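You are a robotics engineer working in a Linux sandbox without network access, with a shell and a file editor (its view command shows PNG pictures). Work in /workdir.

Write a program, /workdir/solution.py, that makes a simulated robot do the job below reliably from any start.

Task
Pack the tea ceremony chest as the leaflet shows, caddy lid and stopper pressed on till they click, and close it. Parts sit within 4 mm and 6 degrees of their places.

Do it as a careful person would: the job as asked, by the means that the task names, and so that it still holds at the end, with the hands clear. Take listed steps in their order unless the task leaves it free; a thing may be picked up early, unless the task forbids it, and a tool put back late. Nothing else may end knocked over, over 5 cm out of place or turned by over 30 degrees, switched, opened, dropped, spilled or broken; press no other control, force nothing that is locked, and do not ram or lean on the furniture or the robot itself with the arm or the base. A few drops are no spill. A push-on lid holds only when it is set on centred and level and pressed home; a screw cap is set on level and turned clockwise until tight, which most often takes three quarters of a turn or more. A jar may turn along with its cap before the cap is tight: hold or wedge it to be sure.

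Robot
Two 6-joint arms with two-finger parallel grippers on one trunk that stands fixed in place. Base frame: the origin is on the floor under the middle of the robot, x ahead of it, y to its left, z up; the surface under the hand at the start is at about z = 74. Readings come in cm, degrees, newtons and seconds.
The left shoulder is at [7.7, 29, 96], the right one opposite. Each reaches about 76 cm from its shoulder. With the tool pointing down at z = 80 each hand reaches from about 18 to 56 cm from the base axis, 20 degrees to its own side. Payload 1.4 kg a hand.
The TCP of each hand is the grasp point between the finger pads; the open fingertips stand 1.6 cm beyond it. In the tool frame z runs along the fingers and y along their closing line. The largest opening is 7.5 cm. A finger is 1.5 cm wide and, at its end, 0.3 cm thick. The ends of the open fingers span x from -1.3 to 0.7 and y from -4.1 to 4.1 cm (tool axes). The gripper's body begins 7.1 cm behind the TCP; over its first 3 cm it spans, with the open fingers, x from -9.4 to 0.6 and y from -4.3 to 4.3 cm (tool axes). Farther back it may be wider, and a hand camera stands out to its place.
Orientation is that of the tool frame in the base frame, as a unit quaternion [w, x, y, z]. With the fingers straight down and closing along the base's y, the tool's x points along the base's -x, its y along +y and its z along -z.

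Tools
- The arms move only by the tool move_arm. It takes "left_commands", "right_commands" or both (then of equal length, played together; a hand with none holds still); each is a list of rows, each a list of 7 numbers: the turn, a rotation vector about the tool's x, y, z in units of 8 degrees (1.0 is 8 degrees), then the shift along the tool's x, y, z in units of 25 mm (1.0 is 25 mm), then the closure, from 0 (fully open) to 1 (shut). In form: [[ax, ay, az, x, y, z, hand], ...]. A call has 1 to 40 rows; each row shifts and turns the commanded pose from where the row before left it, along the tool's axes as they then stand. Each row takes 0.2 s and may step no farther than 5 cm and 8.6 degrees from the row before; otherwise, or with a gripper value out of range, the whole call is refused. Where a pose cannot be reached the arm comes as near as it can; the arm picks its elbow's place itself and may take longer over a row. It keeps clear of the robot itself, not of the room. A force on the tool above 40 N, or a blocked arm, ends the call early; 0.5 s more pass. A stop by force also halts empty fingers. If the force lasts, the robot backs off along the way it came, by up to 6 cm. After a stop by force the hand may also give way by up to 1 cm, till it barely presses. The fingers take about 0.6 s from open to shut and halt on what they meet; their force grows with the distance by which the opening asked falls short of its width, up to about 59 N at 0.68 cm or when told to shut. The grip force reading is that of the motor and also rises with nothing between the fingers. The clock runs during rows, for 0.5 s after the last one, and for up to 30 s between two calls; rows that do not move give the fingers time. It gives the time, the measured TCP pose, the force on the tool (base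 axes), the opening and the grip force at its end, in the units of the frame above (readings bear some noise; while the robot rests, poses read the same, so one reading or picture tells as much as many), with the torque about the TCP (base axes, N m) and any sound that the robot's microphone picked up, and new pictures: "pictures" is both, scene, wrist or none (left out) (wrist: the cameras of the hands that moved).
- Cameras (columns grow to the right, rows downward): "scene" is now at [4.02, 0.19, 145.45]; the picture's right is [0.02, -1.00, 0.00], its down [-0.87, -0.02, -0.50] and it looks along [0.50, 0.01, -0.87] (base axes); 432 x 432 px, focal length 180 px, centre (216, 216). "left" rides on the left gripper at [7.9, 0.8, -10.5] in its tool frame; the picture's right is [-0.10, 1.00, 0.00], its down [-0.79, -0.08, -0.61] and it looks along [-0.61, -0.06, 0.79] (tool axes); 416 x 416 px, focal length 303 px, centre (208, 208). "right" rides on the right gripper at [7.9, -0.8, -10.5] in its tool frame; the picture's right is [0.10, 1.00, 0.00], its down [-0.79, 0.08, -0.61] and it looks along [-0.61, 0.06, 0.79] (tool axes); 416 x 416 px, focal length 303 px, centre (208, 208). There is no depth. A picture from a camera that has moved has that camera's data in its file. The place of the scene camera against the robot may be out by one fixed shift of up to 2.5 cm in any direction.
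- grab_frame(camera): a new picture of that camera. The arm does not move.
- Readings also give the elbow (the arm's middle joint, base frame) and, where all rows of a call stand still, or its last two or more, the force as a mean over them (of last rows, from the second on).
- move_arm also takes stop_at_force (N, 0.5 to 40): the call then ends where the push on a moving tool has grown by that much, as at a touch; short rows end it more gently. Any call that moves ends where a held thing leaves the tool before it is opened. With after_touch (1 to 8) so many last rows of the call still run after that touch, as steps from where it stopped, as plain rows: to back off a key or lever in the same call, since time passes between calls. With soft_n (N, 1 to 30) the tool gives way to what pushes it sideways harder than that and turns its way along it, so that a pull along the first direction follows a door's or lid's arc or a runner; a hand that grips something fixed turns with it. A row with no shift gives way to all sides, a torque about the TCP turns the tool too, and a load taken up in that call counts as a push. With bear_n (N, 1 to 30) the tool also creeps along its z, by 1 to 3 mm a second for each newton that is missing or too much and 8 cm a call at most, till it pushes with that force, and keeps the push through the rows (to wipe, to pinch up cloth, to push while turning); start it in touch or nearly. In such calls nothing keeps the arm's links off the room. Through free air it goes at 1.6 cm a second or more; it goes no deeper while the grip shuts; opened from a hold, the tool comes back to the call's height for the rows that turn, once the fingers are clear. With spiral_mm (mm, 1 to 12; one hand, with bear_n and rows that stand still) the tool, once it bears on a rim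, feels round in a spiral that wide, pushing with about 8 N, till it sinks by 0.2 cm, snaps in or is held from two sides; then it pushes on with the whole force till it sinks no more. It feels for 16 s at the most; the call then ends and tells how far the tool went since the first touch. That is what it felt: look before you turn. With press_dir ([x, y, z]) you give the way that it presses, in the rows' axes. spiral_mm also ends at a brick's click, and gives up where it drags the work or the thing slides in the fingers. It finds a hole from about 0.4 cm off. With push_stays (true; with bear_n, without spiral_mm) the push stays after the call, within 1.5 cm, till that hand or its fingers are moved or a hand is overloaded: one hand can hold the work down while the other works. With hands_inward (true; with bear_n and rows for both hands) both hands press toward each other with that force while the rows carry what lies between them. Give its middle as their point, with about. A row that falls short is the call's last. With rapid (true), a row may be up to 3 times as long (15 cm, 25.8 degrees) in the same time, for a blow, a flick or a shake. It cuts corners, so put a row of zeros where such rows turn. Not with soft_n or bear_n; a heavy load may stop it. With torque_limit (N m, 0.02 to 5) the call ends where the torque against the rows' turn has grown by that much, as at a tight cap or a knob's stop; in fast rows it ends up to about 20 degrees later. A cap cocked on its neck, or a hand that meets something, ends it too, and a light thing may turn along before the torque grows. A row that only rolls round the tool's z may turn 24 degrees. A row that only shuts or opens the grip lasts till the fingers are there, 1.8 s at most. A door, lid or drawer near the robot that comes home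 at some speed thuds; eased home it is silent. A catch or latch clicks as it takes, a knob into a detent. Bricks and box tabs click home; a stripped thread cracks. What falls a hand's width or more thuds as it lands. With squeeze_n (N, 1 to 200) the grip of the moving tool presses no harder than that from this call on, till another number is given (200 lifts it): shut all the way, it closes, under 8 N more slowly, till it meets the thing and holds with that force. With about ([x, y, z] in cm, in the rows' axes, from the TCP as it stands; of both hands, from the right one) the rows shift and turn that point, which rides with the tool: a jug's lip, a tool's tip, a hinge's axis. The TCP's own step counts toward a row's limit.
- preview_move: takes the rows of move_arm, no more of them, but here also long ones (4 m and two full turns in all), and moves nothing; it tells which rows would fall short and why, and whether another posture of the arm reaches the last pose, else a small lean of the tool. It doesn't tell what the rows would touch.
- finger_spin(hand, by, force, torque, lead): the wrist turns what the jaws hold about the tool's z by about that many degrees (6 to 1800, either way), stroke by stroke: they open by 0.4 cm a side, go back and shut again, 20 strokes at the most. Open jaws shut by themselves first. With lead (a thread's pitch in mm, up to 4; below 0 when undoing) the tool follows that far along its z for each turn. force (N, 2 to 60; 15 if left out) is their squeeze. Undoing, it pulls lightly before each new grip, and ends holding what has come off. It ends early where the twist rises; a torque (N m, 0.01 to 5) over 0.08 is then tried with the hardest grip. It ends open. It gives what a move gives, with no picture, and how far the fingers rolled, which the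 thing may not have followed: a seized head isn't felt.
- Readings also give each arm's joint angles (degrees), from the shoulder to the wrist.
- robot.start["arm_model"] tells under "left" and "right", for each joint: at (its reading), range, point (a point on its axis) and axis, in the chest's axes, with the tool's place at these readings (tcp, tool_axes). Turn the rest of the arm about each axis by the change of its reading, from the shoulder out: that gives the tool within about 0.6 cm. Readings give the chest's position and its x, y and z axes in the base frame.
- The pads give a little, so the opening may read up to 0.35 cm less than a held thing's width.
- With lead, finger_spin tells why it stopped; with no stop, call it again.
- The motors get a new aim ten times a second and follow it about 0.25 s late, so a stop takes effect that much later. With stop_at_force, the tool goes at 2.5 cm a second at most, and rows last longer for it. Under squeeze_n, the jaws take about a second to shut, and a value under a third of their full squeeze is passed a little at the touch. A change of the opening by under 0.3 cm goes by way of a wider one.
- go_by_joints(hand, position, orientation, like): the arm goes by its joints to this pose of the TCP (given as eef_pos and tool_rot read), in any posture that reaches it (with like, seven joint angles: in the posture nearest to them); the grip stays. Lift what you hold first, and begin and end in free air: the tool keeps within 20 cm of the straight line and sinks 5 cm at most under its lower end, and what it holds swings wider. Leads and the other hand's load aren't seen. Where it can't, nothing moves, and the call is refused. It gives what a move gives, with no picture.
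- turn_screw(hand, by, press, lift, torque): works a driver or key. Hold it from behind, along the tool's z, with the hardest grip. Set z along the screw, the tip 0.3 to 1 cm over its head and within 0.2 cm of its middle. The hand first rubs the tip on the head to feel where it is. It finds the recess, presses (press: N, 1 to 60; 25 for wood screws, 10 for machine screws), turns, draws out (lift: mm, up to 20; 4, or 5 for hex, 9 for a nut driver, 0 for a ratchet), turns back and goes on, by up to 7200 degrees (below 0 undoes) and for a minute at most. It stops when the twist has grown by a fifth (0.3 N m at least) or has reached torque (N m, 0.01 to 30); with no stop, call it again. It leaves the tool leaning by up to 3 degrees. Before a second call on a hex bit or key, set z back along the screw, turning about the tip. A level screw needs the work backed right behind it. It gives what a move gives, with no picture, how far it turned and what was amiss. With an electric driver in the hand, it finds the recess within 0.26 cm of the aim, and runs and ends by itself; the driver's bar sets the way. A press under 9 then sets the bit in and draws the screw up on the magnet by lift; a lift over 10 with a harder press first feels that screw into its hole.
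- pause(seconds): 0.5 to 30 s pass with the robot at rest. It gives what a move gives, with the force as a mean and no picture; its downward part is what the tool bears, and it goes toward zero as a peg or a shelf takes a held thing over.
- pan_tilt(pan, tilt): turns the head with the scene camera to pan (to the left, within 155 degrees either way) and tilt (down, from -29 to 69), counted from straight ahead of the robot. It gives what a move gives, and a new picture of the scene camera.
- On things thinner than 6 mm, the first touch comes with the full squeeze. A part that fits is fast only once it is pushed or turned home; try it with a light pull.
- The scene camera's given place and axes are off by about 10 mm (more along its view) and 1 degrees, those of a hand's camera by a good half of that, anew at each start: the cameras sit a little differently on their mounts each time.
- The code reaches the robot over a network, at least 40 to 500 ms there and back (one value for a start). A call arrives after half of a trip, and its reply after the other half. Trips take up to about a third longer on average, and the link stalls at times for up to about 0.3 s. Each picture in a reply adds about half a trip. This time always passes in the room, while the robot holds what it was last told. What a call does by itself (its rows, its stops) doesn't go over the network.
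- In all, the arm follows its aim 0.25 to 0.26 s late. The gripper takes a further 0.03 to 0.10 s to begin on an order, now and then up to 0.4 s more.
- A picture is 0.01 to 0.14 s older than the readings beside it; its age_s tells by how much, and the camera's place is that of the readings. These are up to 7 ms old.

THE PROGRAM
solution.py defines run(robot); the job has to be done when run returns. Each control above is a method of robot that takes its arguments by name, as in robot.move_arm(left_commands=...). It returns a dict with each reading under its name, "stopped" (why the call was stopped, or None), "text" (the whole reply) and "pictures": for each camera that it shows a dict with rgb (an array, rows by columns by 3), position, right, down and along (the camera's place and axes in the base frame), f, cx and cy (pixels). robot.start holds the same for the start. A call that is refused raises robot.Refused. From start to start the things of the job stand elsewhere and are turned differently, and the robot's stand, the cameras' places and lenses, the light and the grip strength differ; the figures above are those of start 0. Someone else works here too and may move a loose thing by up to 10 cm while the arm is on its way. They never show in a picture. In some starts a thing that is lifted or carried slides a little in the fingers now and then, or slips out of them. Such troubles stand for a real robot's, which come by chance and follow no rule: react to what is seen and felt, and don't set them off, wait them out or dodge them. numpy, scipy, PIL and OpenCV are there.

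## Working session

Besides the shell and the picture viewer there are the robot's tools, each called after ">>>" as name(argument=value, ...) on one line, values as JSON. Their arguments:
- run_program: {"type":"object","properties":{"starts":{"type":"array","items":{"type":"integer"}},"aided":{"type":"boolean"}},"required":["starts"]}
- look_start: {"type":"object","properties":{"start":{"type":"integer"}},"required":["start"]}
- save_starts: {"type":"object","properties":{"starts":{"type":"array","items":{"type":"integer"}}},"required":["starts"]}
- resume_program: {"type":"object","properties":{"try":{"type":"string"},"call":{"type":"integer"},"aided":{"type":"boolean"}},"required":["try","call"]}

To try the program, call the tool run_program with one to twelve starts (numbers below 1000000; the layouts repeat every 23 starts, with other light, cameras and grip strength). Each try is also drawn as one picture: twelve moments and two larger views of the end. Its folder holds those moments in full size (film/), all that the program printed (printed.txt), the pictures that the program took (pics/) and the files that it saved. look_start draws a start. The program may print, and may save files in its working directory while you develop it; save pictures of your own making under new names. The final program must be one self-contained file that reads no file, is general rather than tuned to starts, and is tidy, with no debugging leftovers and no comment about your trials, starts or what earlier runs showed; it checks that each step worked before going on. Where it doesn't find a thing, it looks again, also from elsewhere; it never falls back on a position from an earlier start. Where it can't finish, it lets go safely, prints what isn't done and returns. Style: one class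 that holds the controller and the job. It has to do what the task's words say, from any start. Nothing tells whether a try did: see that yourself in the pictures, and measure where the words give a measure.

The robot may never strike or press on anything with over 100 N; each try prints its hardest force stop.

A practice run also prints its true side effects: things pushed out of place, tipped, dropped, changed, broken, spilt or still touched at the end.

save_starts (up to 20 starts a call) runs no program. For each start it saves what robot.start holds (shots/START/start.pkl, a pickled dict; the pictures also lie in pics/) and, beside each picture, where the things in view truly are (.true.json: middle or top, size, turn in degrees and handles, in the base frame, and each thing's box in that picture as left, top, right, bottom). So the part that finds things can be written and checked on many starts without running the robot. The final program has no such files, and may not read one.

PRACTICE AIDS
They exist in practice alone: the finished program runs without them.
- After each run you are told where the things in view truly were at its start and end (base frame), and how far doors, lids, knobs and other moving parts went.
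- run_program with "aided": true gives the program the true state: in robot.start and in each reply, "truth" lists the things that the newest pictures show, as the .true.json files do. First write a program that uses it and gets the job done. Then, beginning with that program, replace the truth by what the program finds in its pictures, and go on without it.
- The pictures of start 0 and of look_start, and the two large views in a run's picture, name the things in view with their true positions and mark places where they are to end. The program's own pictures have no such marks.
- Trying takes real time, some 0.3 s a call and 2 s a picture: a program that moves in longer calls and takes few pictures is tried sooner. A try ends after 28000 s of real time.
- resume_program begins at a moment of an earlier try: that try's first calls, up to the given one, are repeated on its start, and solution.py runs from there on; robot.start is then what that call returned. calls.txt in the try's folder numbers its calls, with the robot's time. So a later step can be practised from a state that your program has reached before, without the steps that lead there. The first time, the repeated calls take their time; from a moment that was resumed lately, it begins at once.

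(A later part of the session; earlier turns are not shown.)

```bash
cd /workdir && cat src/i_handle.py src/y_job.py src/z_dev.py tmp/x.py
```

```text
    # -------------------------------------------------------------------------- handling

    def widest(self, name, tool, width):
        """The widest useful opening with which the fingers have room round a part."""
        for opening in np.minimum(width + np.array([2.4, 1.7, 1.2, SLACK]), WIDE):
            points = apply(tool, hand_balls(opening)[:-len(HAND_BALLS), :3])
            if all(distance(other, T, points).min() > 0.3 for other, T in self.parts(name, "board").items()):
                break
        return opening

    def lift(self, hand, height):
        """Go straight up, by so much or as far as the arm can."""
        ends = [shifted(self.at(hand), rise * UP) for rise in np.arange(0.5, height + 0.3, 0.5)]
        able = np.cumprod([joint_room(self.motor_joints(hand, T)) > DEG for T in ends]).sum()
        if able:
            self.line(hand, ends[able - 1], free=False)

    def pick(self, name, plan):
        """Take hold of a part as planned.  False if it turns out to lie elsewhere."""
        hand, planned = plan.hand, self.at(name)
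        tool, rise = planned @ plan.tool, rise_for(name, planned, self.parts(name))
        self.arms[hand].opening = self.widest(name, tool, plan.width)
        self.travel(hand, shifted(tool, rise * UP))
        for height in (1.6, 0):
            self.shake(name, 0.05)
            if self.confirm(name, self.look(hand)) is False:
                raise RuntimeError("the %s is not where it was" % name)
            off, angle = misfit(name, self.at(name), planned)
            if off > 0.7 or angle > 10 * DEG:
                self.lift(hand, tool[2, 3] + rise - self.at(hand)[2, 3])
                return False
            self.line(hand, shifted(self.at(name) @ plan.tool, height * unit(UP - tool[2, 1] * tool[:3, 1])))
        self.settle(hand, self.at(name) @ plan.tool, PAD, (0.08, 0.04, DEG, DEG), 4)
        self.set_opening(hand, 0)
        width = self.state.opening[hand]
        if not max(plan.width - 0.7, 0.05) < width < plan.width + 0.5:
            self.set_opening(hand, max(width, plan.width) + SLACK)
            raise RuntimeError("the fingers missed the %s" % name)
        error = twist_of(inverse(self.at(hand)) @ self.at(name) @ plan.tool)
        self.put(name, self.at(hand) @ nudge(error * [1, 0, 1, 0, 1, 0]) @ inverse(plan.tool), hand)
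        self.shake(name, 0.15)
        if name == "bowl":
            self.loosen(name, 0.05, 7 * DEG, self.at(hand) @ pose(PAD))
        self.arms[hand].width = width
        return True

    def let_go(self, hand, carrier):
        """Open the fingers round the part that they hold and draw them off it."""
        name = self.held(hand)
        self.relax(hand)
        self.attach(name, carrier)
        self.set_opening(hand, self.widest(name, self.at(hand), self.state.opening[hand] + 0.2))
        self.lift(hand, max(4.5, rise_for(name, self.at(name), self.parts(name)) - 1))
        self.shake(name, 0.2)

    def set_down(self, hand, base, spot):
        """Bring a held part to a spot in the frame of another.  False if the present grip doesn't allow it."""
        name = self.held(hand)
        entry = 0 if base == "board" else PLACES[name][2]
        for _ in range(3):
            parts = self.parts(name)
            rise = rise_for(name, self.at(base) @ spot, parts)
            prices = self.prices(hand, self.tool_for(name, base, spot @ symmetries(name)),
                                 self.arms[hand].width + SLACK, rise, parts, -0.15)
            if np.isinf(prices.min()):
                return False
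            spot = spot @ symmetries(name)[prices.argmin()]
            planned = self.tool_for(name, base, spot)
            self.travel(hand, shifted(planned, rise * UP))
            if base != "board":
                self.witness(hand, [shifted(planned, height * UP) for height in (entry + 0.3, -0.5, rise / 2)])
            self.shake(name, 0.1)
            self.look_again(name, base)
            if norm(apply(self.tool_for(name, base, spot), PAD) - apply(planned, PAD)) < 0.7:
                break
        self.line(hand, *(self.tool_for(name, base, spot, height) for height in (rise - 0.7, entry + 0.7)))
        self.look_again(name, base)
        if base == "board":
            self.line(hand, self.tool_for(name, base, spot, -0.15), speed=0.2, free=False)
        else:
            self.insert(hand, base, spot, entry)
        self.let_go(hand, "board" if base == "board" else "chest")
        return True

    def tool_for(self, name, base, spot, height=0.0):
        """The tool pose that has a held part so high over a spot in the frame of another."""
        return shifted(self.at(base) @ spot @ inverse(self.nodes[name].local), height * UP)

    def look_again(self, name, base):
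        """See anew how a part lies in its hand, and where the one is that it goes into."""
        hand = self.nodes[name].parent
        views = self.look(hand) if base == "board" else self.look(OTHER[hand], hand)
        for other in dict.fromkeys([name] if base == "board" else ["chest", base, name]):
            if self.confirm(other, views) is False and other == "chest":
                raise RuntimeError("the chest is not where it was")

    def witness(self, hand, tools):
        """Bring the other hand's camera to watch this hand's part at the first of some poses, clear of them all."""
        name = self.held(hand)
        points = apply(tools[0] @ self.nodes[name].local, PARTS[name].points[::6])
        self.watch(OTHER[hand], points, name, eyes=[apply(tools[0], self.nodes[hand + " camera"].local[:3, 3])],
                   others=[self.reach(hand, tool) for tool in tools])

    def insert(self, hand, base, spot, entry):
        """Lower a held part into its seat, trying a little to each side if it lands on the rim.

        The part passes the rim by the shoulder alone, so that the other joints' friction cannot lead it astray.
        """
        name = self.held(hand)
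        foot = UP * PARTS[name].high[2] * (spot[2, 2] < 0)
        tolerances = (0.03, 0.15, DEG, 3 * DEG) if PARTS[name].round else (0.03, 0.15, 0.6 * DEG, 0.25 * DEG)
        for aside in DITHER:
            point = apply(self.nodes[name].local, foot)
            swing = self.levers(hand, point)[:3, 1]
            slant = swing / swing[2]
            for _ in range(3):
                hover = shifted(self.tool_for(name, base, spot, entry), aside + 0.35 * slant)
                self.settle(hand, hover, point, tolerances, 8, slant)
                self.look_again(name, base)
                miss = apply(self.at(name) - self.at(base) @ spot, foot) - entry * UP - aside
                if norm(miss - miss[2] * slant) < 0.06:
                    break
            tool = self.tool_for(name, base, spot)
            drop = np.eye(6)[1] * (tool[2, 3] + entry - 0.2 - self.at(hand)[2, 3]) / swing[2]
            self.follow({hand: [self.state.q[hand] + share * drop for share in (0.3, 0.65, 1)]}, False)
            self.mark("dipped", hand, tool)
            for depth in (0.75, 1.1) if entry else ():
                self.line(hand, shifted(tool, (entry - depth) * UP), speed=0.2, free=False)
                self.mark("lowered", hand, tool)
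                if self.at(hand)[2, 3] < tool[2, 3] + entry - 0.3:
                    break
            if self.at(hand)[2, 3] < tool[2, 3] + entry - 0.3 or not entry or name in CLICKING:
                break
            self.lift(hand, 0.7)
        else:
            raise RuntimeError("the %s does not go into its seat" % name)
        if self.at(hand)[2, 3] > tool[2, 3] + 0.1:
            self.line(hand, shifted(tool, -0.15 * UP), speed=0.2, free=False)
            self.mark("home", hand, tool)
        if name in CLICKING:
            self.press(hand, tool)

    def press(self, hand, tool):
        """Press straight down, harder and harder, till something clicks."""
        q, per_newton = self.state.q[hand], -0.01 * self.levers(hand, PAD)[2] / STIFFNESS
        for force in (3, 6, 10, 14, 18, 23, 28):
            reply = self.send({hand: list(np.linspace(self.arms[hand].command, q + force * per_newton, 4)[1:])})
            self.mark("press %d" % force, hand, tool)
            if "click" in reply.get("heard", ""):
                return True
        return False

    def mark(self, what, hand, tool):
        pass

    def move(self, name, base, spots):
        """Take a part one move nearer to one of some spots in the frame of another.  True once it is there."""
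        plan = self.plan(name, [self.at(base) @ spot for spot in spots])
        if plan is None:
            return self.rake(name)
        if not self.pick(name, plan):
            return False
        self.lift(plan.hand, rise_for(name, self.at(name), self.parts(name)))
        self.confirm(name, self.look(plan.hand))
        base = base if plan.last else "board"
        if self.set_down(plan.hand, base, spots[plan.number] if plan.last else inverse(self.at(base)) @ plan.target):
            return plan.last
        self.set_aside(plan.hand)
        return False

    def set_aside(self, hand):
        """Set a held part down on any free spot."""
        name = self.held(hand)
        for T, _ in stages(name, self.at(name), self.parts(name), self.reserved):
            if self.set_down(hand, "board", inverse(self.at("board")) @ T):
                return
        raise RuntimeError("there is no room to set the %s down" % name)

    def rake(self, name):
        """Draw a part that is too far off to grip nearer, with the shut fingers laid over it."""
        points, parts = apply(self.at(name), PARTS[name].points), self.parts(name)
        middle = points.mean(0)
        hand = min(SIDE, key=lambda hand: norm(middle - shoulder(hand)))
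        bearing, radius = to_polar(hand, pose(middle))[:2]
        out = yawed(bearing)[:3, 0]
        edge = np.r_[middle[:2], points[:, 2].max() - 0.55] + out * ((points - middle) @ out).max()
        beyond = np.repeat([1.2, 0.6, 0, -0.8, -1.6], 12)
        turns = [pose(turn=np.cross(out, UP) * lean * DEG) @ aim((0, 0, 0), bearing + heading * DEG, pitch * DEG)
                 for lean in (45, 50, 55) for heading in (-90, 90) for pitch in (5, 15)] * 5
        tools = np.array([placed(turn, edge + far * out) @ pose((0, 0, -1.55)) for turn, far in zip(turns, beyond)])
        prices = self.prices(hand, tools, 0, 4, parts) - 3 * beyond
        if radius < 58 or np.isinf(prices.min()):
            raise RuntimeError("no grip brings the %s to its place" % name)
        tool = tools[prices.argmin()]
        way = 0.5 * np.cumprod([clearance(points - far * out + 0.5 * UP, parts).min() > 0.3
                                for far in np.arange(1, 9, 0.5)]).sum()
        self.arms[hand].opening = 0
        self.travel(hand, shifted(tool, 4 * UP))
        self.confirm(name, self.look(hand))
        tool = shifted(tool, np.clip(apply(self.at(name), PARTS[name].points).mean(0) - middle, -1, 1) - 0.3 * UP)
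        self.line(hand, tool, shifted(tool, -way * out), speed=0.2, free=False)
        self.lift(hand, 6)
        self.search(name)
        return False

    # ------------------------------------------------------------------------------- job

    def persist(self, name, step, tries=9):
        """Repeat a step on a part till it reports success, putting things right after each mishap."""
        missing = [] if name in self.nodes else [name]
        for _ in range(tries):
            try:
                while missing:
                    self.search(missing.pop())
                if step(name):
                    return
            except (RuntimeError, self.robot.Refused) as trouble:
                print("Trying again:", trouble)
                self.free_hands()
                missing = list(dict.fromkeys([name] + ["chest"] * ("chest" in str(trouble))))
        raise RuntimeError("the %s could not be brought to its place" % name)

    def free_hands(self):
        """Leave both hands empty and clear of the parts."""
        for hand in SIDE:
            if self.held(hand) == "chest":
                self.let_go(hand, "board")
            self.lift(hand, TABLE + 13 + 5 * bool(self.held(hand)) - self.at(hand)[2, 3])
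        for hand in SIDE:
            if self.held(hand):
                self.set_aside(hand)

    def clear_away(self, name):
        """Move a part out of the chest's way."""
        if sample(free_map({}, self.reserved), map_pixels(apply(self.at(name), PARTS[name].points))).min() > 0.7:
            return True
        spots = [inverse(self.at("board")) @ T for T, _ in stages(name, np.eye(4), self.parts(name), self.reserved)]
        return self.move(name, "board", spots)

    def draw_near(self, name):
        """Slide the open chest by its front wall to where both hands can reach down into it."""
        start, board = self.at(name), self.at("board")
        loose = {other: T for other, T in self.parts(name).items() if self.nodes[other].parent != name}
        room, outline = free_map(loose, []), PARTS[name].points
        goals = [yawed(yaw_of(board), (x, y, TABLE + 1)) for x in np.arange(WORK_SPOT[0], 47) for y in range(-16, 17)]
        goals = [T for T in goals
                 if sample(room, map_pixels(np.linspace(apply(start, outline), apply(T, outline), 8)[2:])).min() > 1.2]
        goal = min(goals + [start], key=lambda T: norm(T[:2, 3] - WORK_SPOT))
        if norm(start[:2, 3] - WORK_SPOT) < norm(goal[:2, 3] - WORK_SPOT) + 3:
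            return True
        plan = self.plan(name, [goal])
        if plan is None:
            raise RuntimeError("the chest's wall cannot be gripped")
        if self.pick(name, plan):
            tool = goal @ inverse(self.nodes[name].local)
            self.line(plan.hand, placed(tool, np.r_[tool[:2, 3], self.at(plan.hand)[2, 3]]), speed=0.25, free=False)
            self.let_go(plan.hand, "board")
            if not self.confirm(name, self.look(plan.hand)):
                raise RuntimeError("the chest is not where it was left")
        return False

    def pack(self, name):
        """Bring a part to its place in the chest and see that it sits there."""
        base, at, _ = PLACES[name]
        if not self.move(name, base, [pose(at + LET_GO.get(name, 0) * UP)]):
            return False
        self.nodes[name].local[2, 3] -= LET_GO.get(name, 0)
        return self.sits(name)

    def sits(self, name):
        """Look whether a part is at its place."""
        base, at, _ = PLACES[name]
        views = self.look(*SIDE)
        self.shake("chest", 0.05)
        self.confirm("chest", views)
        if not self.confirm(name, views):
            raise RuntimeError("the %s is not where it was set down" % name)
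        off, angle = misfit(name, self.at(name), self.at(base) @ pose(at))
        return off < 0.3 and angle < 4.5 * DEG

    def push_back(self, name):
        """Push the closed chest back to where it stood, low on its front wall."""
        return True

    def work(self):
        self.survey()
        self.persist("chest", lambda name: True)
        self.home = inverse(self.at("board")) @ self.at("chest")
        outline = apply(self.at("chest"), PARTS["chest"].points)
        self.reserved = [np.vstack([outline, outline + (WORK_SPOT[0] - self.at("chest")[0, 3], 0, 0)])]
        for name in list(PLACES)[::-1]:
            if name in self.nodes or name in RIMS:
                self.persist(name, self.clear_away)
        self.persist("chest", self.draw_near)
        for name in PLACES:
            self.persist(name, self.pack)
            self.done.append(name)
        self.persist("chest", self.push_back)


def run(robot):
    Packer(robot).work()


import pickle as _pk, time as _time, traceback as _tb
np.set_printoptions(precision=2, suppress=True, linewidth=170)
_SH={'tea chest':'chest','matcha bowl':'bowl','purple pad':'pad','red caddy':'caddy','black tube':'tube','bamboo whisk':'whisk','blue sweets jar':'jar','pink holder':'holder','linen roll':'linen','upper tier':'tier','scoop case':'case','folded hand fan':'fan','chest lid':'lid','caddy lid':'cap','straw stopper':'stopper','green work board':'board'}
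_D = Record(notes=[], truth={}, log=[], clock=0, fits=[], snaps={}, P=None, last={})
def _say(*a): _D.notes.append('%d %.0fs ' % (len(_D.log) - 1, _D.clock) + ' '.join(map(str, a)))
class _Rec:
    def __init__(s, robot):
        s._r = robot; s.start = robot.start; s.Refused = robot.Refused; _D.log.append(('start', {}, robot.start))
    def __getattr__(s, n):
        def f(**k):
            try: r = getattr(s._r, n)(**k)
            except Exception as e: _D.log.append((n, k, {'refused': str(e)})); _say('   REFUSED', n, str(e)[:200]); raise
            _D.log.append((n, k, r)); _D.clock = r.get('clock', _D.clock)
            if 'clock' in r and 'left_eef_pos' in r: _D.last = r
            for t in r.get('truth') or []:
                if t['name'] in _SH: _D.truth[_SH[t['name']]] = t
            odd = {a: b for a, b in r.items() if not a.startswith(('left', 'right', 'chest', 'head ')) and a not in ('text', 'clock', 'pictures', 'truth') and b or 'reach' in a}
            if odd and n == 'move_arm': _say('   ODD', str(odd)[:300])
            return r
        return f
def _wrap(name, after=None, before=None):
    f = getattr(Packer, name)
    def g(s, *a, **k):
        n = len(_D.log)
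        if before: before(s, *a, **k)
        try: r = f(s, *a, **k)
        except RuntimeError as e:
            if not getattr(e, 'said', 0): _say('   ERR', name, e); e.said = 1
            raise
        if after: after(s, r, len(_D.log) - n, *a, **k)
        return r
    setattr(Packer, name, g)
_fit = fit
def fit(*a):
    r = _fit(*a); _D.fits.append('%s%.0f/%d' % (a[4][0].hand[0], 100 * r.match, r.count) if r else '-'); return r
def _rel(s, n):
    if n not in PLACES: return ''
    b, at = PLACES[n][:2]; E = pose(-np.array(at)) @ inverse(placed(s.at('chest'), s.at(b)[:3, 3])) @ s.at(n); m = apply(E, PARTS[n].middle)
    o = 'bel %s t%.1f' % (np.r_[m[:2], E[2, 3]], tilt_of(E) / DEG); T = _D.truth
    if not PARTS[n].round: o += ' y%.1f' % (yaw_of(E) / DEG)
    if n in T and b in T and 'chest' in T:
        d = yawed(-(T['chest']['yaw'] + 90) * DEG)[:3, :3] @ np.r_[np.subtract(T[n]['centre'], T[b]['centre'])[:2], T[n]['foot_top_z'][0] - T[b]['foot_top_z'][0]] - at
        o += ' TRUE %s t%d' % (d, T[n]['tilt']) + ('' if PARTS[n].round else ' y%d' % (T[n]['yaw'] - T['chest']['yaw']))
    return o
def _snap(s): _D.snaps[len(_D.log) - 1] = _pk.dumps({k: v for k, v in vars(s).items() if k != 'robot'})
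def _mark(s, what, hand, tool):
    n = s.held(hand)
    _say('  @' + what, 'tool', s.at(hand)[:3, 3] - tool[:3, 3], 'F', _D.last[hand + '_wrist_force'], _rel(s, n) if n and norm((s.at(n) - s.at('chest'))[:2, 3]) < 10 else '')
Packer.mark = _mark
_wrap('confirm', lambda s, r, c, n, v: (_say('    see', n, r, *_D.fits[:-len(v)] or _D.fits, _rel(s, n) if norm((s.at(n) - s.at('chest'))[:2, 3]) < 10 else ''), _snap(s)), lambda *a: _D.fits.clear())
_wrap('settle', lambda s, r, c, h, g, p, *a: _say('    settle', c, apply(s.at(h), np.array(p)) - apply(g, np.array(p))))
_wrap('pick', lambda s, r, c, n, p: _say('  picked', n, r, 'w %.2f' % s.state.opening[p.hand]),
      lambda s, n, p: _say(' pick', n, p.hand, 'h%.1f p%.0f' % (apply(p.tool, PAD)[2], np.arctan2(-p.tool[2, 0], -p.tool[2, 2]) / DEG), 'last' if p.last else 'stage', 'at', s.at(n)[:3, 3], 't%.0f' % (tilt_of(s.at(n)) / DEG), 'TRUE', *[_D.truth.get(n, {}).get(k) for k in ('centre', 'tilt')]))
_wrap('sits', lambda s, r, c, n: _say(' SITS', n, r, _rel(s, n)))
_wrap('search', lambda s, r, c, n: _say(' searched', n, c, s.at(n)[:3, 3], 'TRUE', _D.truth.get(n, {}).get('centre')))
_wrap('candidates', lambda s, r, c, n, *a: _say('   cand', n, *['%.2f %s t%.0f' % (f.score, f.pose[:3, 3].round(1), tilt_of(f.pose) / DEG) for f in r[:3]]))
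_wrap('watch', lambda s, r, c, h, *a, **k: r or _say('   NOWATCH', h))
_wrap('persist', None, lambda s, n, step, *a: (_say('==', n, step.__name__), _snap(s)))
for _n in ('set_down', 'move', 'draw_near', 'free_hands'): _wrap(_n)
_wrap('park', None, lambda s, h: _say('    park', h))
_wrap('rake', None, lambda s, n: _say(' rake', n))
_run = run
def run(robot):
    t = _time.time()
    try: _run(_Rec(robot))
    except Exception: print(_tb.format_exc()[-160:]); _say(_tb.format_exc()[-900:])
    finally:
        _pk.dump(_D.log, open('log.pkl', 'wb')); _pk.dump(_D.snaps, open('snaps.pkl', 'wb')); open('notes.txt', 'w').write('\n'.join(_D.notes) + '\n')
        print('calls', len(_D.log), 'real %.0f cpu %.0f' % (_time.time() - t, _time.process_time()))


def _stop(self, name, step, tries=3, _p=Packer.persist):
    if _D.clock > 1300: raise KeyError('time')
    return _p(self, name, step, 3)
Packer.persist = _stop
```

```bash
cd /workdir && cat src/c_colour.py src/c_vision.py src/c_where.py
```

```text
# Ranges of log red/green, log blue/green and log brightness, once the board has BOARD_COLOUR.
BOARD_COLOUR = np.array([103.0, 124.0, 109.0])
COLOURS = {
    "green": [(-0.35, -0.09), (-0.30, 0.02), (3.0, 5.2)],
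    "wood": [(-0.03, 0.35), (-0.65, -0.03), (3.2, 9.0)],
    "celadon": [(-0.13, -0.02), (-0.26, 0.02), (4.1, 9.0)],
    "purple": [(0.12, 0.70), (0.22, 1.20), (2.5, 9.0)],
    "blue": [(-0.70, -0.02), (0.12, 1.20), (2.5, 9.0)],
    "tea": [(-0.50, -0.05), (-1.50, -0.45), (3.0, 9.0)],
    "red": [(0.55, 3.00), (-0.30, 0.08), (2.5, 9.0)],
    "orange": [(0.40, 1.00), (-1.80, -0.26), (3.0, 9.0)],
    "brown": [(0.14, 0.48), (-0.42, -0.07), (2.8, 5.0)],
    "pink": [(0.14, 0.75), (-0.10, 0.18), (3.0, 9.0)],
    "black": [(-0.40, 0.35), (-0.35, 0.35), (0.0, 3.6)],
    "grey": [(-0.12, 0.15), (-0.25, 0.25), (3.4, 4.5)],
    "straw": [(0.00, 0.50), (-1.20, -0.36), (3.4, 9.0)],
    "white": [(-0.06, 0.07), (-0.07, 0.12), (4.3, 9.0)],
}


def likeness(rgb, colours):
    """How well pixels agree with any of some named colours, in 0..1."""
    r, g, b = np.moveaxis(np.log(rgb + 8, dtype=np.float32), -1, 0)
    measures = (r - g, 0.04), (b - g, 0.04), ((r + g + b) / 3, 0.5)
    margins = [np.min([np.minimum(value - low, high - value) / soft
                       for (value, soft), (low, high) in zip(measures, COLOURS[colour])], 0) for colour in colours]
    return np.minimum(np.clip(np.add(margins, 0.5), 0, 1).sum(0), 1)


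def white_balance(views):
    """Gains that give the green board its standard colour in one camera's views."""
    rgb = np.vstack([flatten(view, view.rgb, TABLE)[flatten(view, view.clear, TABLE) > 0.9] for view in views])
    r, g, b = np.log(rgb + 8).T
    green = (r + b - 2 * g < -0.22) & (r - g < -0.03) & (b - g > -0.35) & (g > 4)
    return BOARD_COLOUR / np.median(rgb[green], 0) if green.sum() > 200 else np.ones(3)


# --------------------------------------------------------------------------------- vision

def camera_pose(picture):
    u, _, v = np.linalg.svd(np.array([picture["right"], picture["down"], picture["along"]]).T)
    T = pose(picture["position"])
    T[:3, :3] = u @ v
    return T


def scatter(shift, turn, frame=None):
    """The covariance of a twist that has these spreads in the axes of a frame."""
    root = adjoint(np.eye(4) if frame is None else frame) * np.r_[np.ones(3) * shift, np.ones(3) * turn]
    return root @ root.T


FIT_FLOOR = scatter(0.02, 0.1 * DEG)


def make_view(hand, picture, state):
    rgb = cv2.GaussianBlur(picture["rgb"].astype(np.float32), (0, 0), 0.6)
    return Record(hand=hand, camera=hand + " camera", state=state, rgb=rgb, focal=picture["f"], gains=np.ones(3),
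                  pose=camera_pose(picture),
                  centre=np.array([picture["cx"], picture["cy"]]) - 0.5,
                  frame=np.pad(np.ones(np.array(rgb.shape[:2]) - 6, np.float32), 3))


def mask_robot(view, arms):
    """Mark where in a view the robot does not hide the scene."""
    view.clear = view.frame.copy()
    for hand, (tool, balls) in arms.items():
        bodies = [finger_cuts(view.state.opening[hand], side)[k:k + 2] for side in (1, -1) for k in range(len(FINGER) - 1)]
        for body in [*bodies, RAIL]:
            fill_hull(view.clear, view, apply(tool, body), 0)
        if view.hand != hand:
            for ball in balls:
                fill_hull(view.clear, view, ball[:3] + ball[3] * directions(40), 0)
    view.clear = cv2.erode(view.clear, np.ones((5, 5), np.uint8))


def project(view, points):
    local = apply(inverse(view.pose), points)
    return local[..., :2] / np.maximum(local[..., 2:], 0.1) * view.focal + view.centre


def sample(image, pixels):
    """Image values at an array of pixel positions."""
    flat = pixels.reshape(-1, 2).astype(np.float32)
    grid = np.resize(flat, (len(flat) // 1024 + 1, 1024, 2))
    values = cv2.remap(image, grid, None, cv2.INTER_LINEAR, borderMode=cv2.BORDER_REPLICATE)
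    return values.reshape((-1,) + image.shape[2:])[:len(flat)].reshape(pixels.shape[:-1] + image.shape[2:])


def fill_hull(image, view, points, value):
    points = points.reshape(-1, 3)
    points = points[(points - view.pose[:3, 3]) @ view.pose[:3, 2] > 1]
    if len(points):
        corners = np.clip(project(view, points), -9000, 9000).round().astype(np.int32)
        cv2.fillConvexPoly(image, cv2.convexHull(corners), value)


def hidden(points, eye, blockers):
    """Which of the points any of some parts hides from the eye."""
    result, sight = np.zeros(len(points), bool), unit(points - eye)
    for name, T in blockers.items():
        middle = apply(T, PARTS[name].middle) - eye
        near = ~result & (middle @ middle - (sight @ middle) ** 2 < PARTS[name].radius ** 2)
        if near.any():
            result[near] = hides(name, T, points[near], eye)
    return result


def trace(edges, T, view, blockers, spacing=3.5):
    """The edges of a thing at pose T as a view should show them.

    Gives pixels, outward normals, how far each moves along its normal for a twist of the thing,
    which lie on an outline, and the share of the outline that is in sight.
    """
    eye = view.pose[:3, 3]
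    ray = edges[:, :3] - apply(inverse(T), eye)
    first, second = (edges[:, 6:9] * ray).sum(1) < 0, (edges[:, 9:12] * ray).sum(1) < 0
    sharp = (edges[:, 6:9] * edges[:, 9:12]).sum(1) < 0.6
    keep = (first != second) | (first & second & sharp)
    edges, outline = edges[keep], (first != second)[keep]
    points = apply(T, edges[:, :3])
    pixels = project(view, points)
    run = project(view, points + edges[:, 3:6] @ T[:3, :3].T) - pixels
    keep = edges[:, 12] < norm(run) / spacing
    wanted = max(keep.sum(), 1)
    keep &= (sample(view.clear, pixels) > 0.99) & ((points - eye) @ view.pose[:3, 2] > 2)
    keep[keep] = ~hidden(points[keep], eye, blockers)
    edges, pixels = edges[keep], pixels[keep]
    normal = unit(run[keep])[:, ::-1] * [1, -1]
    to_camera = inverse(view.pose) @ T
    local = apply(to_camera, edges[:, :3])
    slope = np.c_[normal, -(normal * local[:, :2]).sum(1) / local[:, 2]] * (view.focal / local[:, 2:])
    slope = slope @ to_camera[:3, :3]
    outward = np.where((slope * (edges[:, 6:9] + edges[:, 9:12])).sum(1, keepdims=True) < 0, -1, 1)
    return Record(pixels=pixels, normal=normal * outward, outline=outline[keep], share=keep.sum() / wanted,
                  moves=np.c_[slope, np.cross(edges[:, :3], slope)] * outward, strict=edges[:, 13:])


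def edge_peaks(view, lines, reach, colours):
    """Edges across each traced point: their offsets in pixels and their strengths in 0..1."""
    offsets = np.arange(-2 * reach - 4, 2 * reach + 5) / 2
    across = lines.pixels[:, None] + offsets[:, None] * lines.normal[:, None]
    along = (lines.normal[:, ::-1] * [1, -1])[:, None]
    rgb = sum(sample(view.rgb, across + step * along) for step in (-1.3, 0, 1.3)) / 3
    rise = norm(rgb[:, 2:] - rgb[:, :-2]).astype(np.float32)
    around = cv2.dilate(rise, np.ones((1, 11), np.uint8))[:, 3:-3]
    before, here, after = rise[:, 2:-4], rise[:, 3:-3], rise[:, 4:-2]
    sharpness = np.maximum(here - 0.5 * np.minimum(rise[:, :-6], rise[:, 6:]), 0) ** 2
    noise = 3.0 + 0.025 * rgb[:, 4:-4].mean(-1)
    strength = (here > before) * (here >= after) * sharpness / (sharpness + noise ** 2) * here / (around + 1e-6)
    if colours:
        strength *= 1 - lines.strict * (1 - likeness(rgb[:, :-8] * view.gains, colours))
    return offsets[4:-4] + np.clip(0.25 * (before - after) / np.minimum(before - 2 * here + after, -1e-6),
                                   -0.25, 0.25), strength


def best_shift(moves, strength, reach):
    """The most likely way, in units of its uncertainty, to move traced points onto edges."""
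    rng = np.random.default_rng(0)
    _, spread, modes = np.linalg.svd(moves / np.sqrt(len(moves)), full_matrices=False)
    moves, rows = moves @ modes.T, np.arange(len(moves))
    width, best = max(1.0, spread[0] / 3), np.zeros((1, 6))
    tries = 1.2 * rng.normal(size=(1200, 6)) * np.minimum(1, spread / width)
    while True:
        tries = np.vstack([best, tries])
        table = np.minimum(cv2.GaussianBlur(strength.astype(np.float32), (0, 1), 2 * width) * 5 * width, 1)
        column = np.clip(2 * (tries @ moves.T + reach) + 0.5, 0, 4 * reach).astype(int)
        score = table[rows, column].mean(1) * min(40, len(moves) / 1.5) - 0.5 * (tries ** 2).sum(1)
        best = tries[np.argsort(-score)[:30]]
        if width < 0.9:
            return best[0] @ modes
        width *= 0.72
        tries = np.repeat(best, 20, 0) + rng.normal(size=(600, 6)) * np.minimum(0.5, 0.7 * width / (spread + 1e-9))


def fit(name, edges, T, covariance, views, blockers):
    """Fit a thing to the edges in some views, from a pose and its covariance (own axes).

    Gives the pose, the information that the edges hold, and the share of them that was found.
    """
    values, vectors = np.linalg.eigh(covariance)
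    root = vectors * np.sqrt(values.clip(1e-12))
    colours = PARTS[name].colours if name in PARTS else ["black", "grey"]
    z = np.zeros(6)
    for width in (None, 2.0, 1.2, 0.9):
        now = T @ nudge(root @ z)
        others = {**blockers, name: now} if name in PARTS else blockers
        traced = [(view, trace(edges, now, view, others)) for view in views]
        traced = [(view, lines) for view, lines in traced if len(lines.pixels) >= 8]
        if not traced:
            return None
        moves = np.vstack([lines.moves for _, lines in traced])
        scaled = moves @ root
        reach = int(2 * width + 1) if width else int(np.clip(3.5 * norm(scaled).max(), 4, 90))
        offset, strength = map(np.vstack, zip(*(edge_peaks(*pair, reach, colours) for pair in traced)))
        if width is None:
            some = slice(None, None, len(moves) // 350 + 1)
            z = best_shift(scaled[some], strength[some], reach)
            continue
        chosen = np.arange(len(moves)), (strength * np.exp(-0.5 * (offset / width) ** 2)).argmax(1)
        offset, strength, before = offset[chosen], strength[chosen], z
        variance = 0.25 * max(1, len(moves) / (30 * len(traced)))
        for _ in range(4):
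            left = offset - scaled @ (z - before)
            weight = strength ** 2 / (1 + (left / (0.6 * width)) ** 2) / variance
            z = np.linalg.solve(scaled.T * weight @ scaled + np.eye(6),
                                scaled.T * weight @ (offset + scaled @ before))
    found = np.minimum(1, 1.3 * strength) * np.exp(-0.5 * (left / 0.8) ** 2)
    outline = np.concatenate([lines.outline for _, lines in traced])
    worth = np.where(outline, 1.0, 0.5)
    return Record(pose=T @ nudge(root @ z), information=moves.T * weight @ moves, surprise=norm(z),
                  pull=moves.T * weight @ (offset + scaled @ before), count=len(moves),
                  share=max(lines.share for _, lines in traced), match=found @ worth / worth.sum(),
                  detail=(found - 0.35) @ ~outline / len(found))


@lru_cache(64)
def finger_edges(opening):
    cuts = [finger_cuts(opening, side)[:-2] for side in (1, -1)]
    edges = np.vstack([loft_edges(np.concatenate([c[:1].mean(1, keepdims=True) + 0 * c[:1], c])) for c in cuts])
    edges[:, 13] = 0.6
    return edges


# The map of the table on which parts are searched: rows run along x and columns along y.
MAP_CORNER = np.array([16.0, -78.0])
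MAP_CELL = 0.3
MAP_SHAPE = (216, 512)
MAP_POINTS = MAP_CORNER + MAP_CELL * np.moveaxis(np.indices(MAP_SHAPE), 0, -1)

# A fit with this score needs no second look.
SURE = 0.56


def flatten(view, image, height):
    """An image of a view, laid out on the map as if all it shows were at one height."""
    x, y, z, origin = inverse(view.pose)[:3].T
    plane = np.c_[MAP_CELL * y, MAP_CELL * x, origin + MAP_CORNER[0] * x + MAP_CORNER[1] * y + height * z]
    lens = np.array([[view.focal, 0, view.centre[0]], [0, view.focal, view.centre[1]], [0, 0, 1]])
    flat = cv2.warpPerspective(image, lens @ plane, MAP_SHAPE[::-1], flags=cv2.INTER_LINEAR | cv2.WARP_INVERSE_MAP)
    rows, columns = np.ogrid[:MAP_SHAPE[0], :MAP_SHAPE[1]]
    flat[plane[2, 0] * columns + plane[2, 1] * rows + plane[2, 2] < 3] = 0
    return flat


def blurred(image, size):
    return cv2.GaussianBlur(image, (0, 0), size / MAP_CELL)


def summits(score, count, apart):
    """The highest cells of a map that lie some way apart."""
    tops = np.argwhere((score == cv2.dilate(score, np.ones((int(2 * apart / MAP_CELL),) * 2))) & (score > 0))
    return [tuple(cell) for cell in sorted(tops, key=lambda cell: -score[tuple(cell)])[:count]]


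def rectangle_guesses(name, views, images, height):
    """Poses at which the straight edges of some images, laid out at a height, frame a part."""
    total, seen = 0, 0.7
    for view, image in zip(views, images):
        flat = np.atleast_3d(flatten(view, image, height))
        clear = cv2.erode(flatten(view, view.clear, height), np.ones((3, 3)))
        dx, dy = np.gradient(flat, axis=(0, 1))
        doubled = ((dx + 1j * dy) ** 2).sum(-1)
        total, seen = total + clear * doubled / (abs(doubled) + 300), seen + clear
    field = total / seen
    scores, yaws = [], np.arange(-90, 90, 3) * DEG
    half = PARTS[name].high[:2] / MAP_CELL
    span = np.arange(-int(norm(half)) - 4, int(norm(half)) + 5)
    for yaw in yaws:
        local = (span[:, None] + 1j * span) * np.exp(-1j * yaw)
        x, y = abs(local.real) - half[0], abs(local.imag) - half[1]
        frame = np.sign(x - y) * np.exp(-0.5 * (np.maximum(x, y) / (0.03 * half[1])) ** 2)
        scores.append(cv2.filter2D((field * np.exp(-2j * yaw)).real.astype(np.float32), -1, frame.astype(np.float32),
                                   borderType=cv2.BORDER_CONSTANT))
    best = np.argmax(scores, 0)
    return [yawed(yaws[best[cell]], np.r_[MAP_CORNER + np.array(cell) * MAP_CELL, height])
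            for cell in summits(np.max(scores, 0), 4, 1.0)]


def unexplained(view, known):
    """Where a view shows neither the robot nor a known part."""
    free = np.ones_like(view.clear)
    for name, T in known.items():
        for body in PARTS[name].solids[name == "board":]:
            fill_hull(free, view, apply(T, body.edges[::3, :3]), 0)
    return view.clear * cv2.erode(free, np.ones((5, 5)))


def colour_spots(name, views, known, wanted):
    """Points that look like a part in all views, each with the heading of its patch's long side."""
    shape, layers = PARTS[name], []
    masks = [unexplained(view, known) for view in views]
    images = [np.dstack([mask * likeness(view.rgb * view.gains, shape.colours), mask])
              for view, mask in zip(views, masks)]
    heights = TABLE + np.array([0.9, 1.9, 3.0, 4.5, 6.0, 8.0, 11.0])
    for height in heights:
        like, seen = np.moveaxis(sum(flatten(view, image, height) for view, image in zip(views, images)), -1, 0)
        near, far = (blurred(like, size) / (blurred(seen, size) + 0.8) for size in (0.4 * shape.high[0], 1.5 * shape.high[0] + 1))
        layers.append((near - far) * wanted * (1 if height < TABLE + 1 + shape.high[2] else 0.6))
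    score, spots = np.max(layers, 0), []
    for cell in summits(score, 5, 2.0):
        level = np.argmax([layer[cell] for layer in layers])
        patches = cv2.connectedComponents((layers[level] > 0.4 * score[cell]).astype(np.uint8))[1]
        patch = np.argwhere(patches == patches[cell]).astype(np.float32)
        middle, sides, angle = cv2.minAreaRect(patch)
        if score[cell] > 0.03:
            spots.append((np.r_[MAP_CORNER + np.array(middle) * MAP_CELL, heights[level]],
                          (angle + 90 * (sides[0] > sides[1])) * DEG))
    return spots


def about_middle(name, middle, turn):
    """The pose of a part that has its middle at a point and is turned like another pose."""
    return placed(turn, middle - turn[:3, :3] @ PARTS[name].middle)


def turned_over(name, T, turn):
    """A part's pose after a turn about its middle, given in its own axes."""
    return T @ pose(PARTS[name].middle, turn) @ pose(-PARTS[name].middle)


def in_sight(points, view, known):
    return ((sample(view.clear, project(view, points)) > 0.99) & ~hidden(points, view.pose[:3, 3], known)
            & ((points - view.pose[:3, 3]) @ view.pose[:3, 2] > 2))


def colour_shares(name, T, views, known):
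    """How much of a part at a pose has its colours in the views, how much of its patches, and of its surroundings."""
    shape, like, seen = PARTS[name], np.array([0.0, 2.0, 0.0]), np.array([1e-6, 2.0, 1e-6])
    for view in views:
        lines, sight = trace(shape.solids[0].edges, T, view, {name: T}), unit(view.pose[:3, 3] - apply(T, shape.middle))
        probes = [(2, (lines.pixels + 6 * lines.normal)[lines.outline], shape.colours)]
        for k, local, colours in [(0, 0.8 * (shape.points - shape.middle) + shape.middle, shape.colours)] + [
                (1, piece.points, piece.colours) for piece in shape.patches if sight @ T[:3, :3] @ piece.normal > 0.4]:
            points = apply(T, local)
            probes.append((k, project(view, points[in_sight(points, view, known)]), colours))
        for k, pixels, colours in probes:
            like[k] += likeness(sample(view.rgb, pixels) * view.gains, colours).sum()
            seen[k] += len(pixels)
    return like / seen


def credit(name, found, views, known):
    """How much speaks for a fit: its edges and colours, that it is in plain sight, and that it rests on something."""
    body, patches, around = colour_shares(name, found.pose, views, known)
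    gap = abs(clearance(apply(found.pose, PARTS[name].points), known).min())
    factors = [0.5 + 1.5 * body, 1 if name in MARKS else 0.55 + 0.7 * patches, 1.15 - 0.6 * around,
               0.45 + 0.7 * found.share, 1.2 - 0.5 * gap, 1 if name in REVERSIBLE else 1.8 + found.pose[2, 2]]
    return (found.match + 0.4 * found.detail) * found.count / (found.count + 15) * np.clip(factors, 0.55, 1).prod()


def best_pose(name, guesses, shift, turn, views, known):
    """Fit a resting part from several guesses, and the best of them again."""
    shape, fits = PARTS[name], []
    for keep, narrow in ((5, 1.0), (3, 0.5), (1, 0.25)):
        spread = scatter(shift, turn, pose(shape.middle)) * narrow ** 2
        fits = [found for found in (fit(name, shape.edges, T, spread, views, known) for T in guesses) if found]
        for found in fits:
            found.score = credit(name, found, views, known)
        fits = sorted(fits, key=lambda found: -found.score)[:keep]
        guesses = [found.pose for found in fits]
        if len(guesses) == 5 and shape.round:
            guesses.append(turned_over(name, guesses[0], (np.pi, 0, 0)))
    return fits


def best_views(name, point, views, known):
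    """The few views that show the surroundings of a point best."""
    around = point + 0.7 * PARTS[name].high[0] * directions(20) * (1, 1, 0.3)
    worth = [in_sight(around, view, known).mean() / norm(point - view.pose[:3, 3]) for view in views]
    return [views[k] for k in np.argsort(worth)[::-1][:4] if worth[k] > 0.4 * max(worth)]


def box_fits(name, views, known):
    """Fits of a wooden box wherever the views show a rectangle of its size."""
    return [found for T in rectangle_guesses(name, views, [view.rgb for view in views], TABLE + 0.7 + RIMS[name])
            if all(norm((T - known[box])[:2, 3]) > 12 for box in RIMS if box in known)
            for found in best_pose(name, [shifted(T, -UP * RIMS[name])], 0.6, 2 * DEG,
                                   best_views(name, T[:3, 3], views, known), known)]


def small_fits(name, views, known, wanted):
    """The best fit of a small part at each place where the views show its colours: outside the boxes first."""
    shape, fits = PARTS[name], []
    for masked in (known, {other: T for other, T in known.items() if other not in (*RIMS, "bowl")}):
        for point, yaw in colour_spots(name, views, masked, wanted):
            column = np.linspace((*point[:2], TABLE + 14), (*point[:2], TABLE), 281)
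            foot, some = column[np.argmax(clearance(column, known) < 0.02)], best_views(name, point, views, known)
            middle = np.r_[point[:2], max(foot[2] + min(shape.high[0], shape.middle[2]), point[2] - 1.5)]
            slides = [pose((0, along, 0)) for along in ((0,) if shape.round else (-4.5, -2.2, 0, 2.2, 4.5))]
            turns = ([swung(np.eye(4), UP, axis + 1e-6) for axis in directions(36)] if shape.round
                     else [yawed(yaw) @ pose(turn=(0, roll * DEG, 0)) for roll in (-25, 0, 25)])
            upright = best_pose(name, [yawed(yaw, foot) @ slide for slide in slides],
                                (0.7, 0.7, 0.2), (DEG, DEG, 3 * DEG), some, known)
            leaning = best_pose(name, [about_middle(name, middle, turn) @ slide for turn in turns for slide in slides],
                                0.8, 14 * DEG if shape.round else (4 * DEG, 10 * DEG, 3 * DEG), some, known)
            for found in leaning:
                found.score -= 0.03
            fits += sorted(upright + leaning, key=lambda found: found.score)[-1:]
            if name in MARKS and upright + leaning:
                fits[-1].pose = right_way_round(name, fits[-1].pose, views, known)
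                fits[-1].score += 0.3 * (mark_strength(name, fits[-1].pose, views, known) - 0.6)
            if fits and fits[-1].score > SURE + 0.05:
                break
        if any(found.score > 0.35 for found in fits):
            break
    return fits


def mark_strength(name, T, views, known):
    """How clearly some view shows a part's mark, if the part has this pose."""
    along, art = MARKS[name]
    pattern = cv2.resize(np.array([["#+. ".index(cell) for cell in row] for row in art], np.float32), None, fx=2, fy=2)
    pattern = (pattern - pattern.mean()) / pattern.std() / pattern.size
    x, y = (0.05 * (size / 2 - 0.5 - np.arange(size)) for size in np.add(pattern.shape, (8, 14)))
    points = apply(T, np.stack(np.broadcast_arrays(x[:, None], y + along, PARTS[name].high[2]), -1))
    best = 0.0
    for view in views:
        facing = unit(view.pose[:3, 3] - points[0, 0]) @ T[:3, 2]
        if facing > 0.35 and in_sight(points[::5, ::5].reshape(-1, 3), view, known).all():
            blue = sample(view.rgb, project(view, points))[..., 2].copy()
            agreement = cv2.matchTemplate(blue, pattern, cv2.TM_CCOEFF_NORMED)
            contrast = abs(cv2.matchTemplate(blue, pattern, cv2.TM_CCORR))
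            best = max(best, (agreement * contrast / (contrast + 1.5)).max())
    return best


def right_way_round(name, T, views, known):
    """Among the poses with the same outline, the one that suits a part's mark and patches best."""
    poses = [turned_over(name, T @ yawed(yaw), (0, roll * DEG, 0)) for yaw in (0, np.pi) for roll in (0, 90, 180, 270)]
    return max(poses, key=lambda other: max(mark_strength(name, other, views, known), 0.4) + 0.01 * other[2, 2]
               + colour_shares(name, other, views, known)[1])
```

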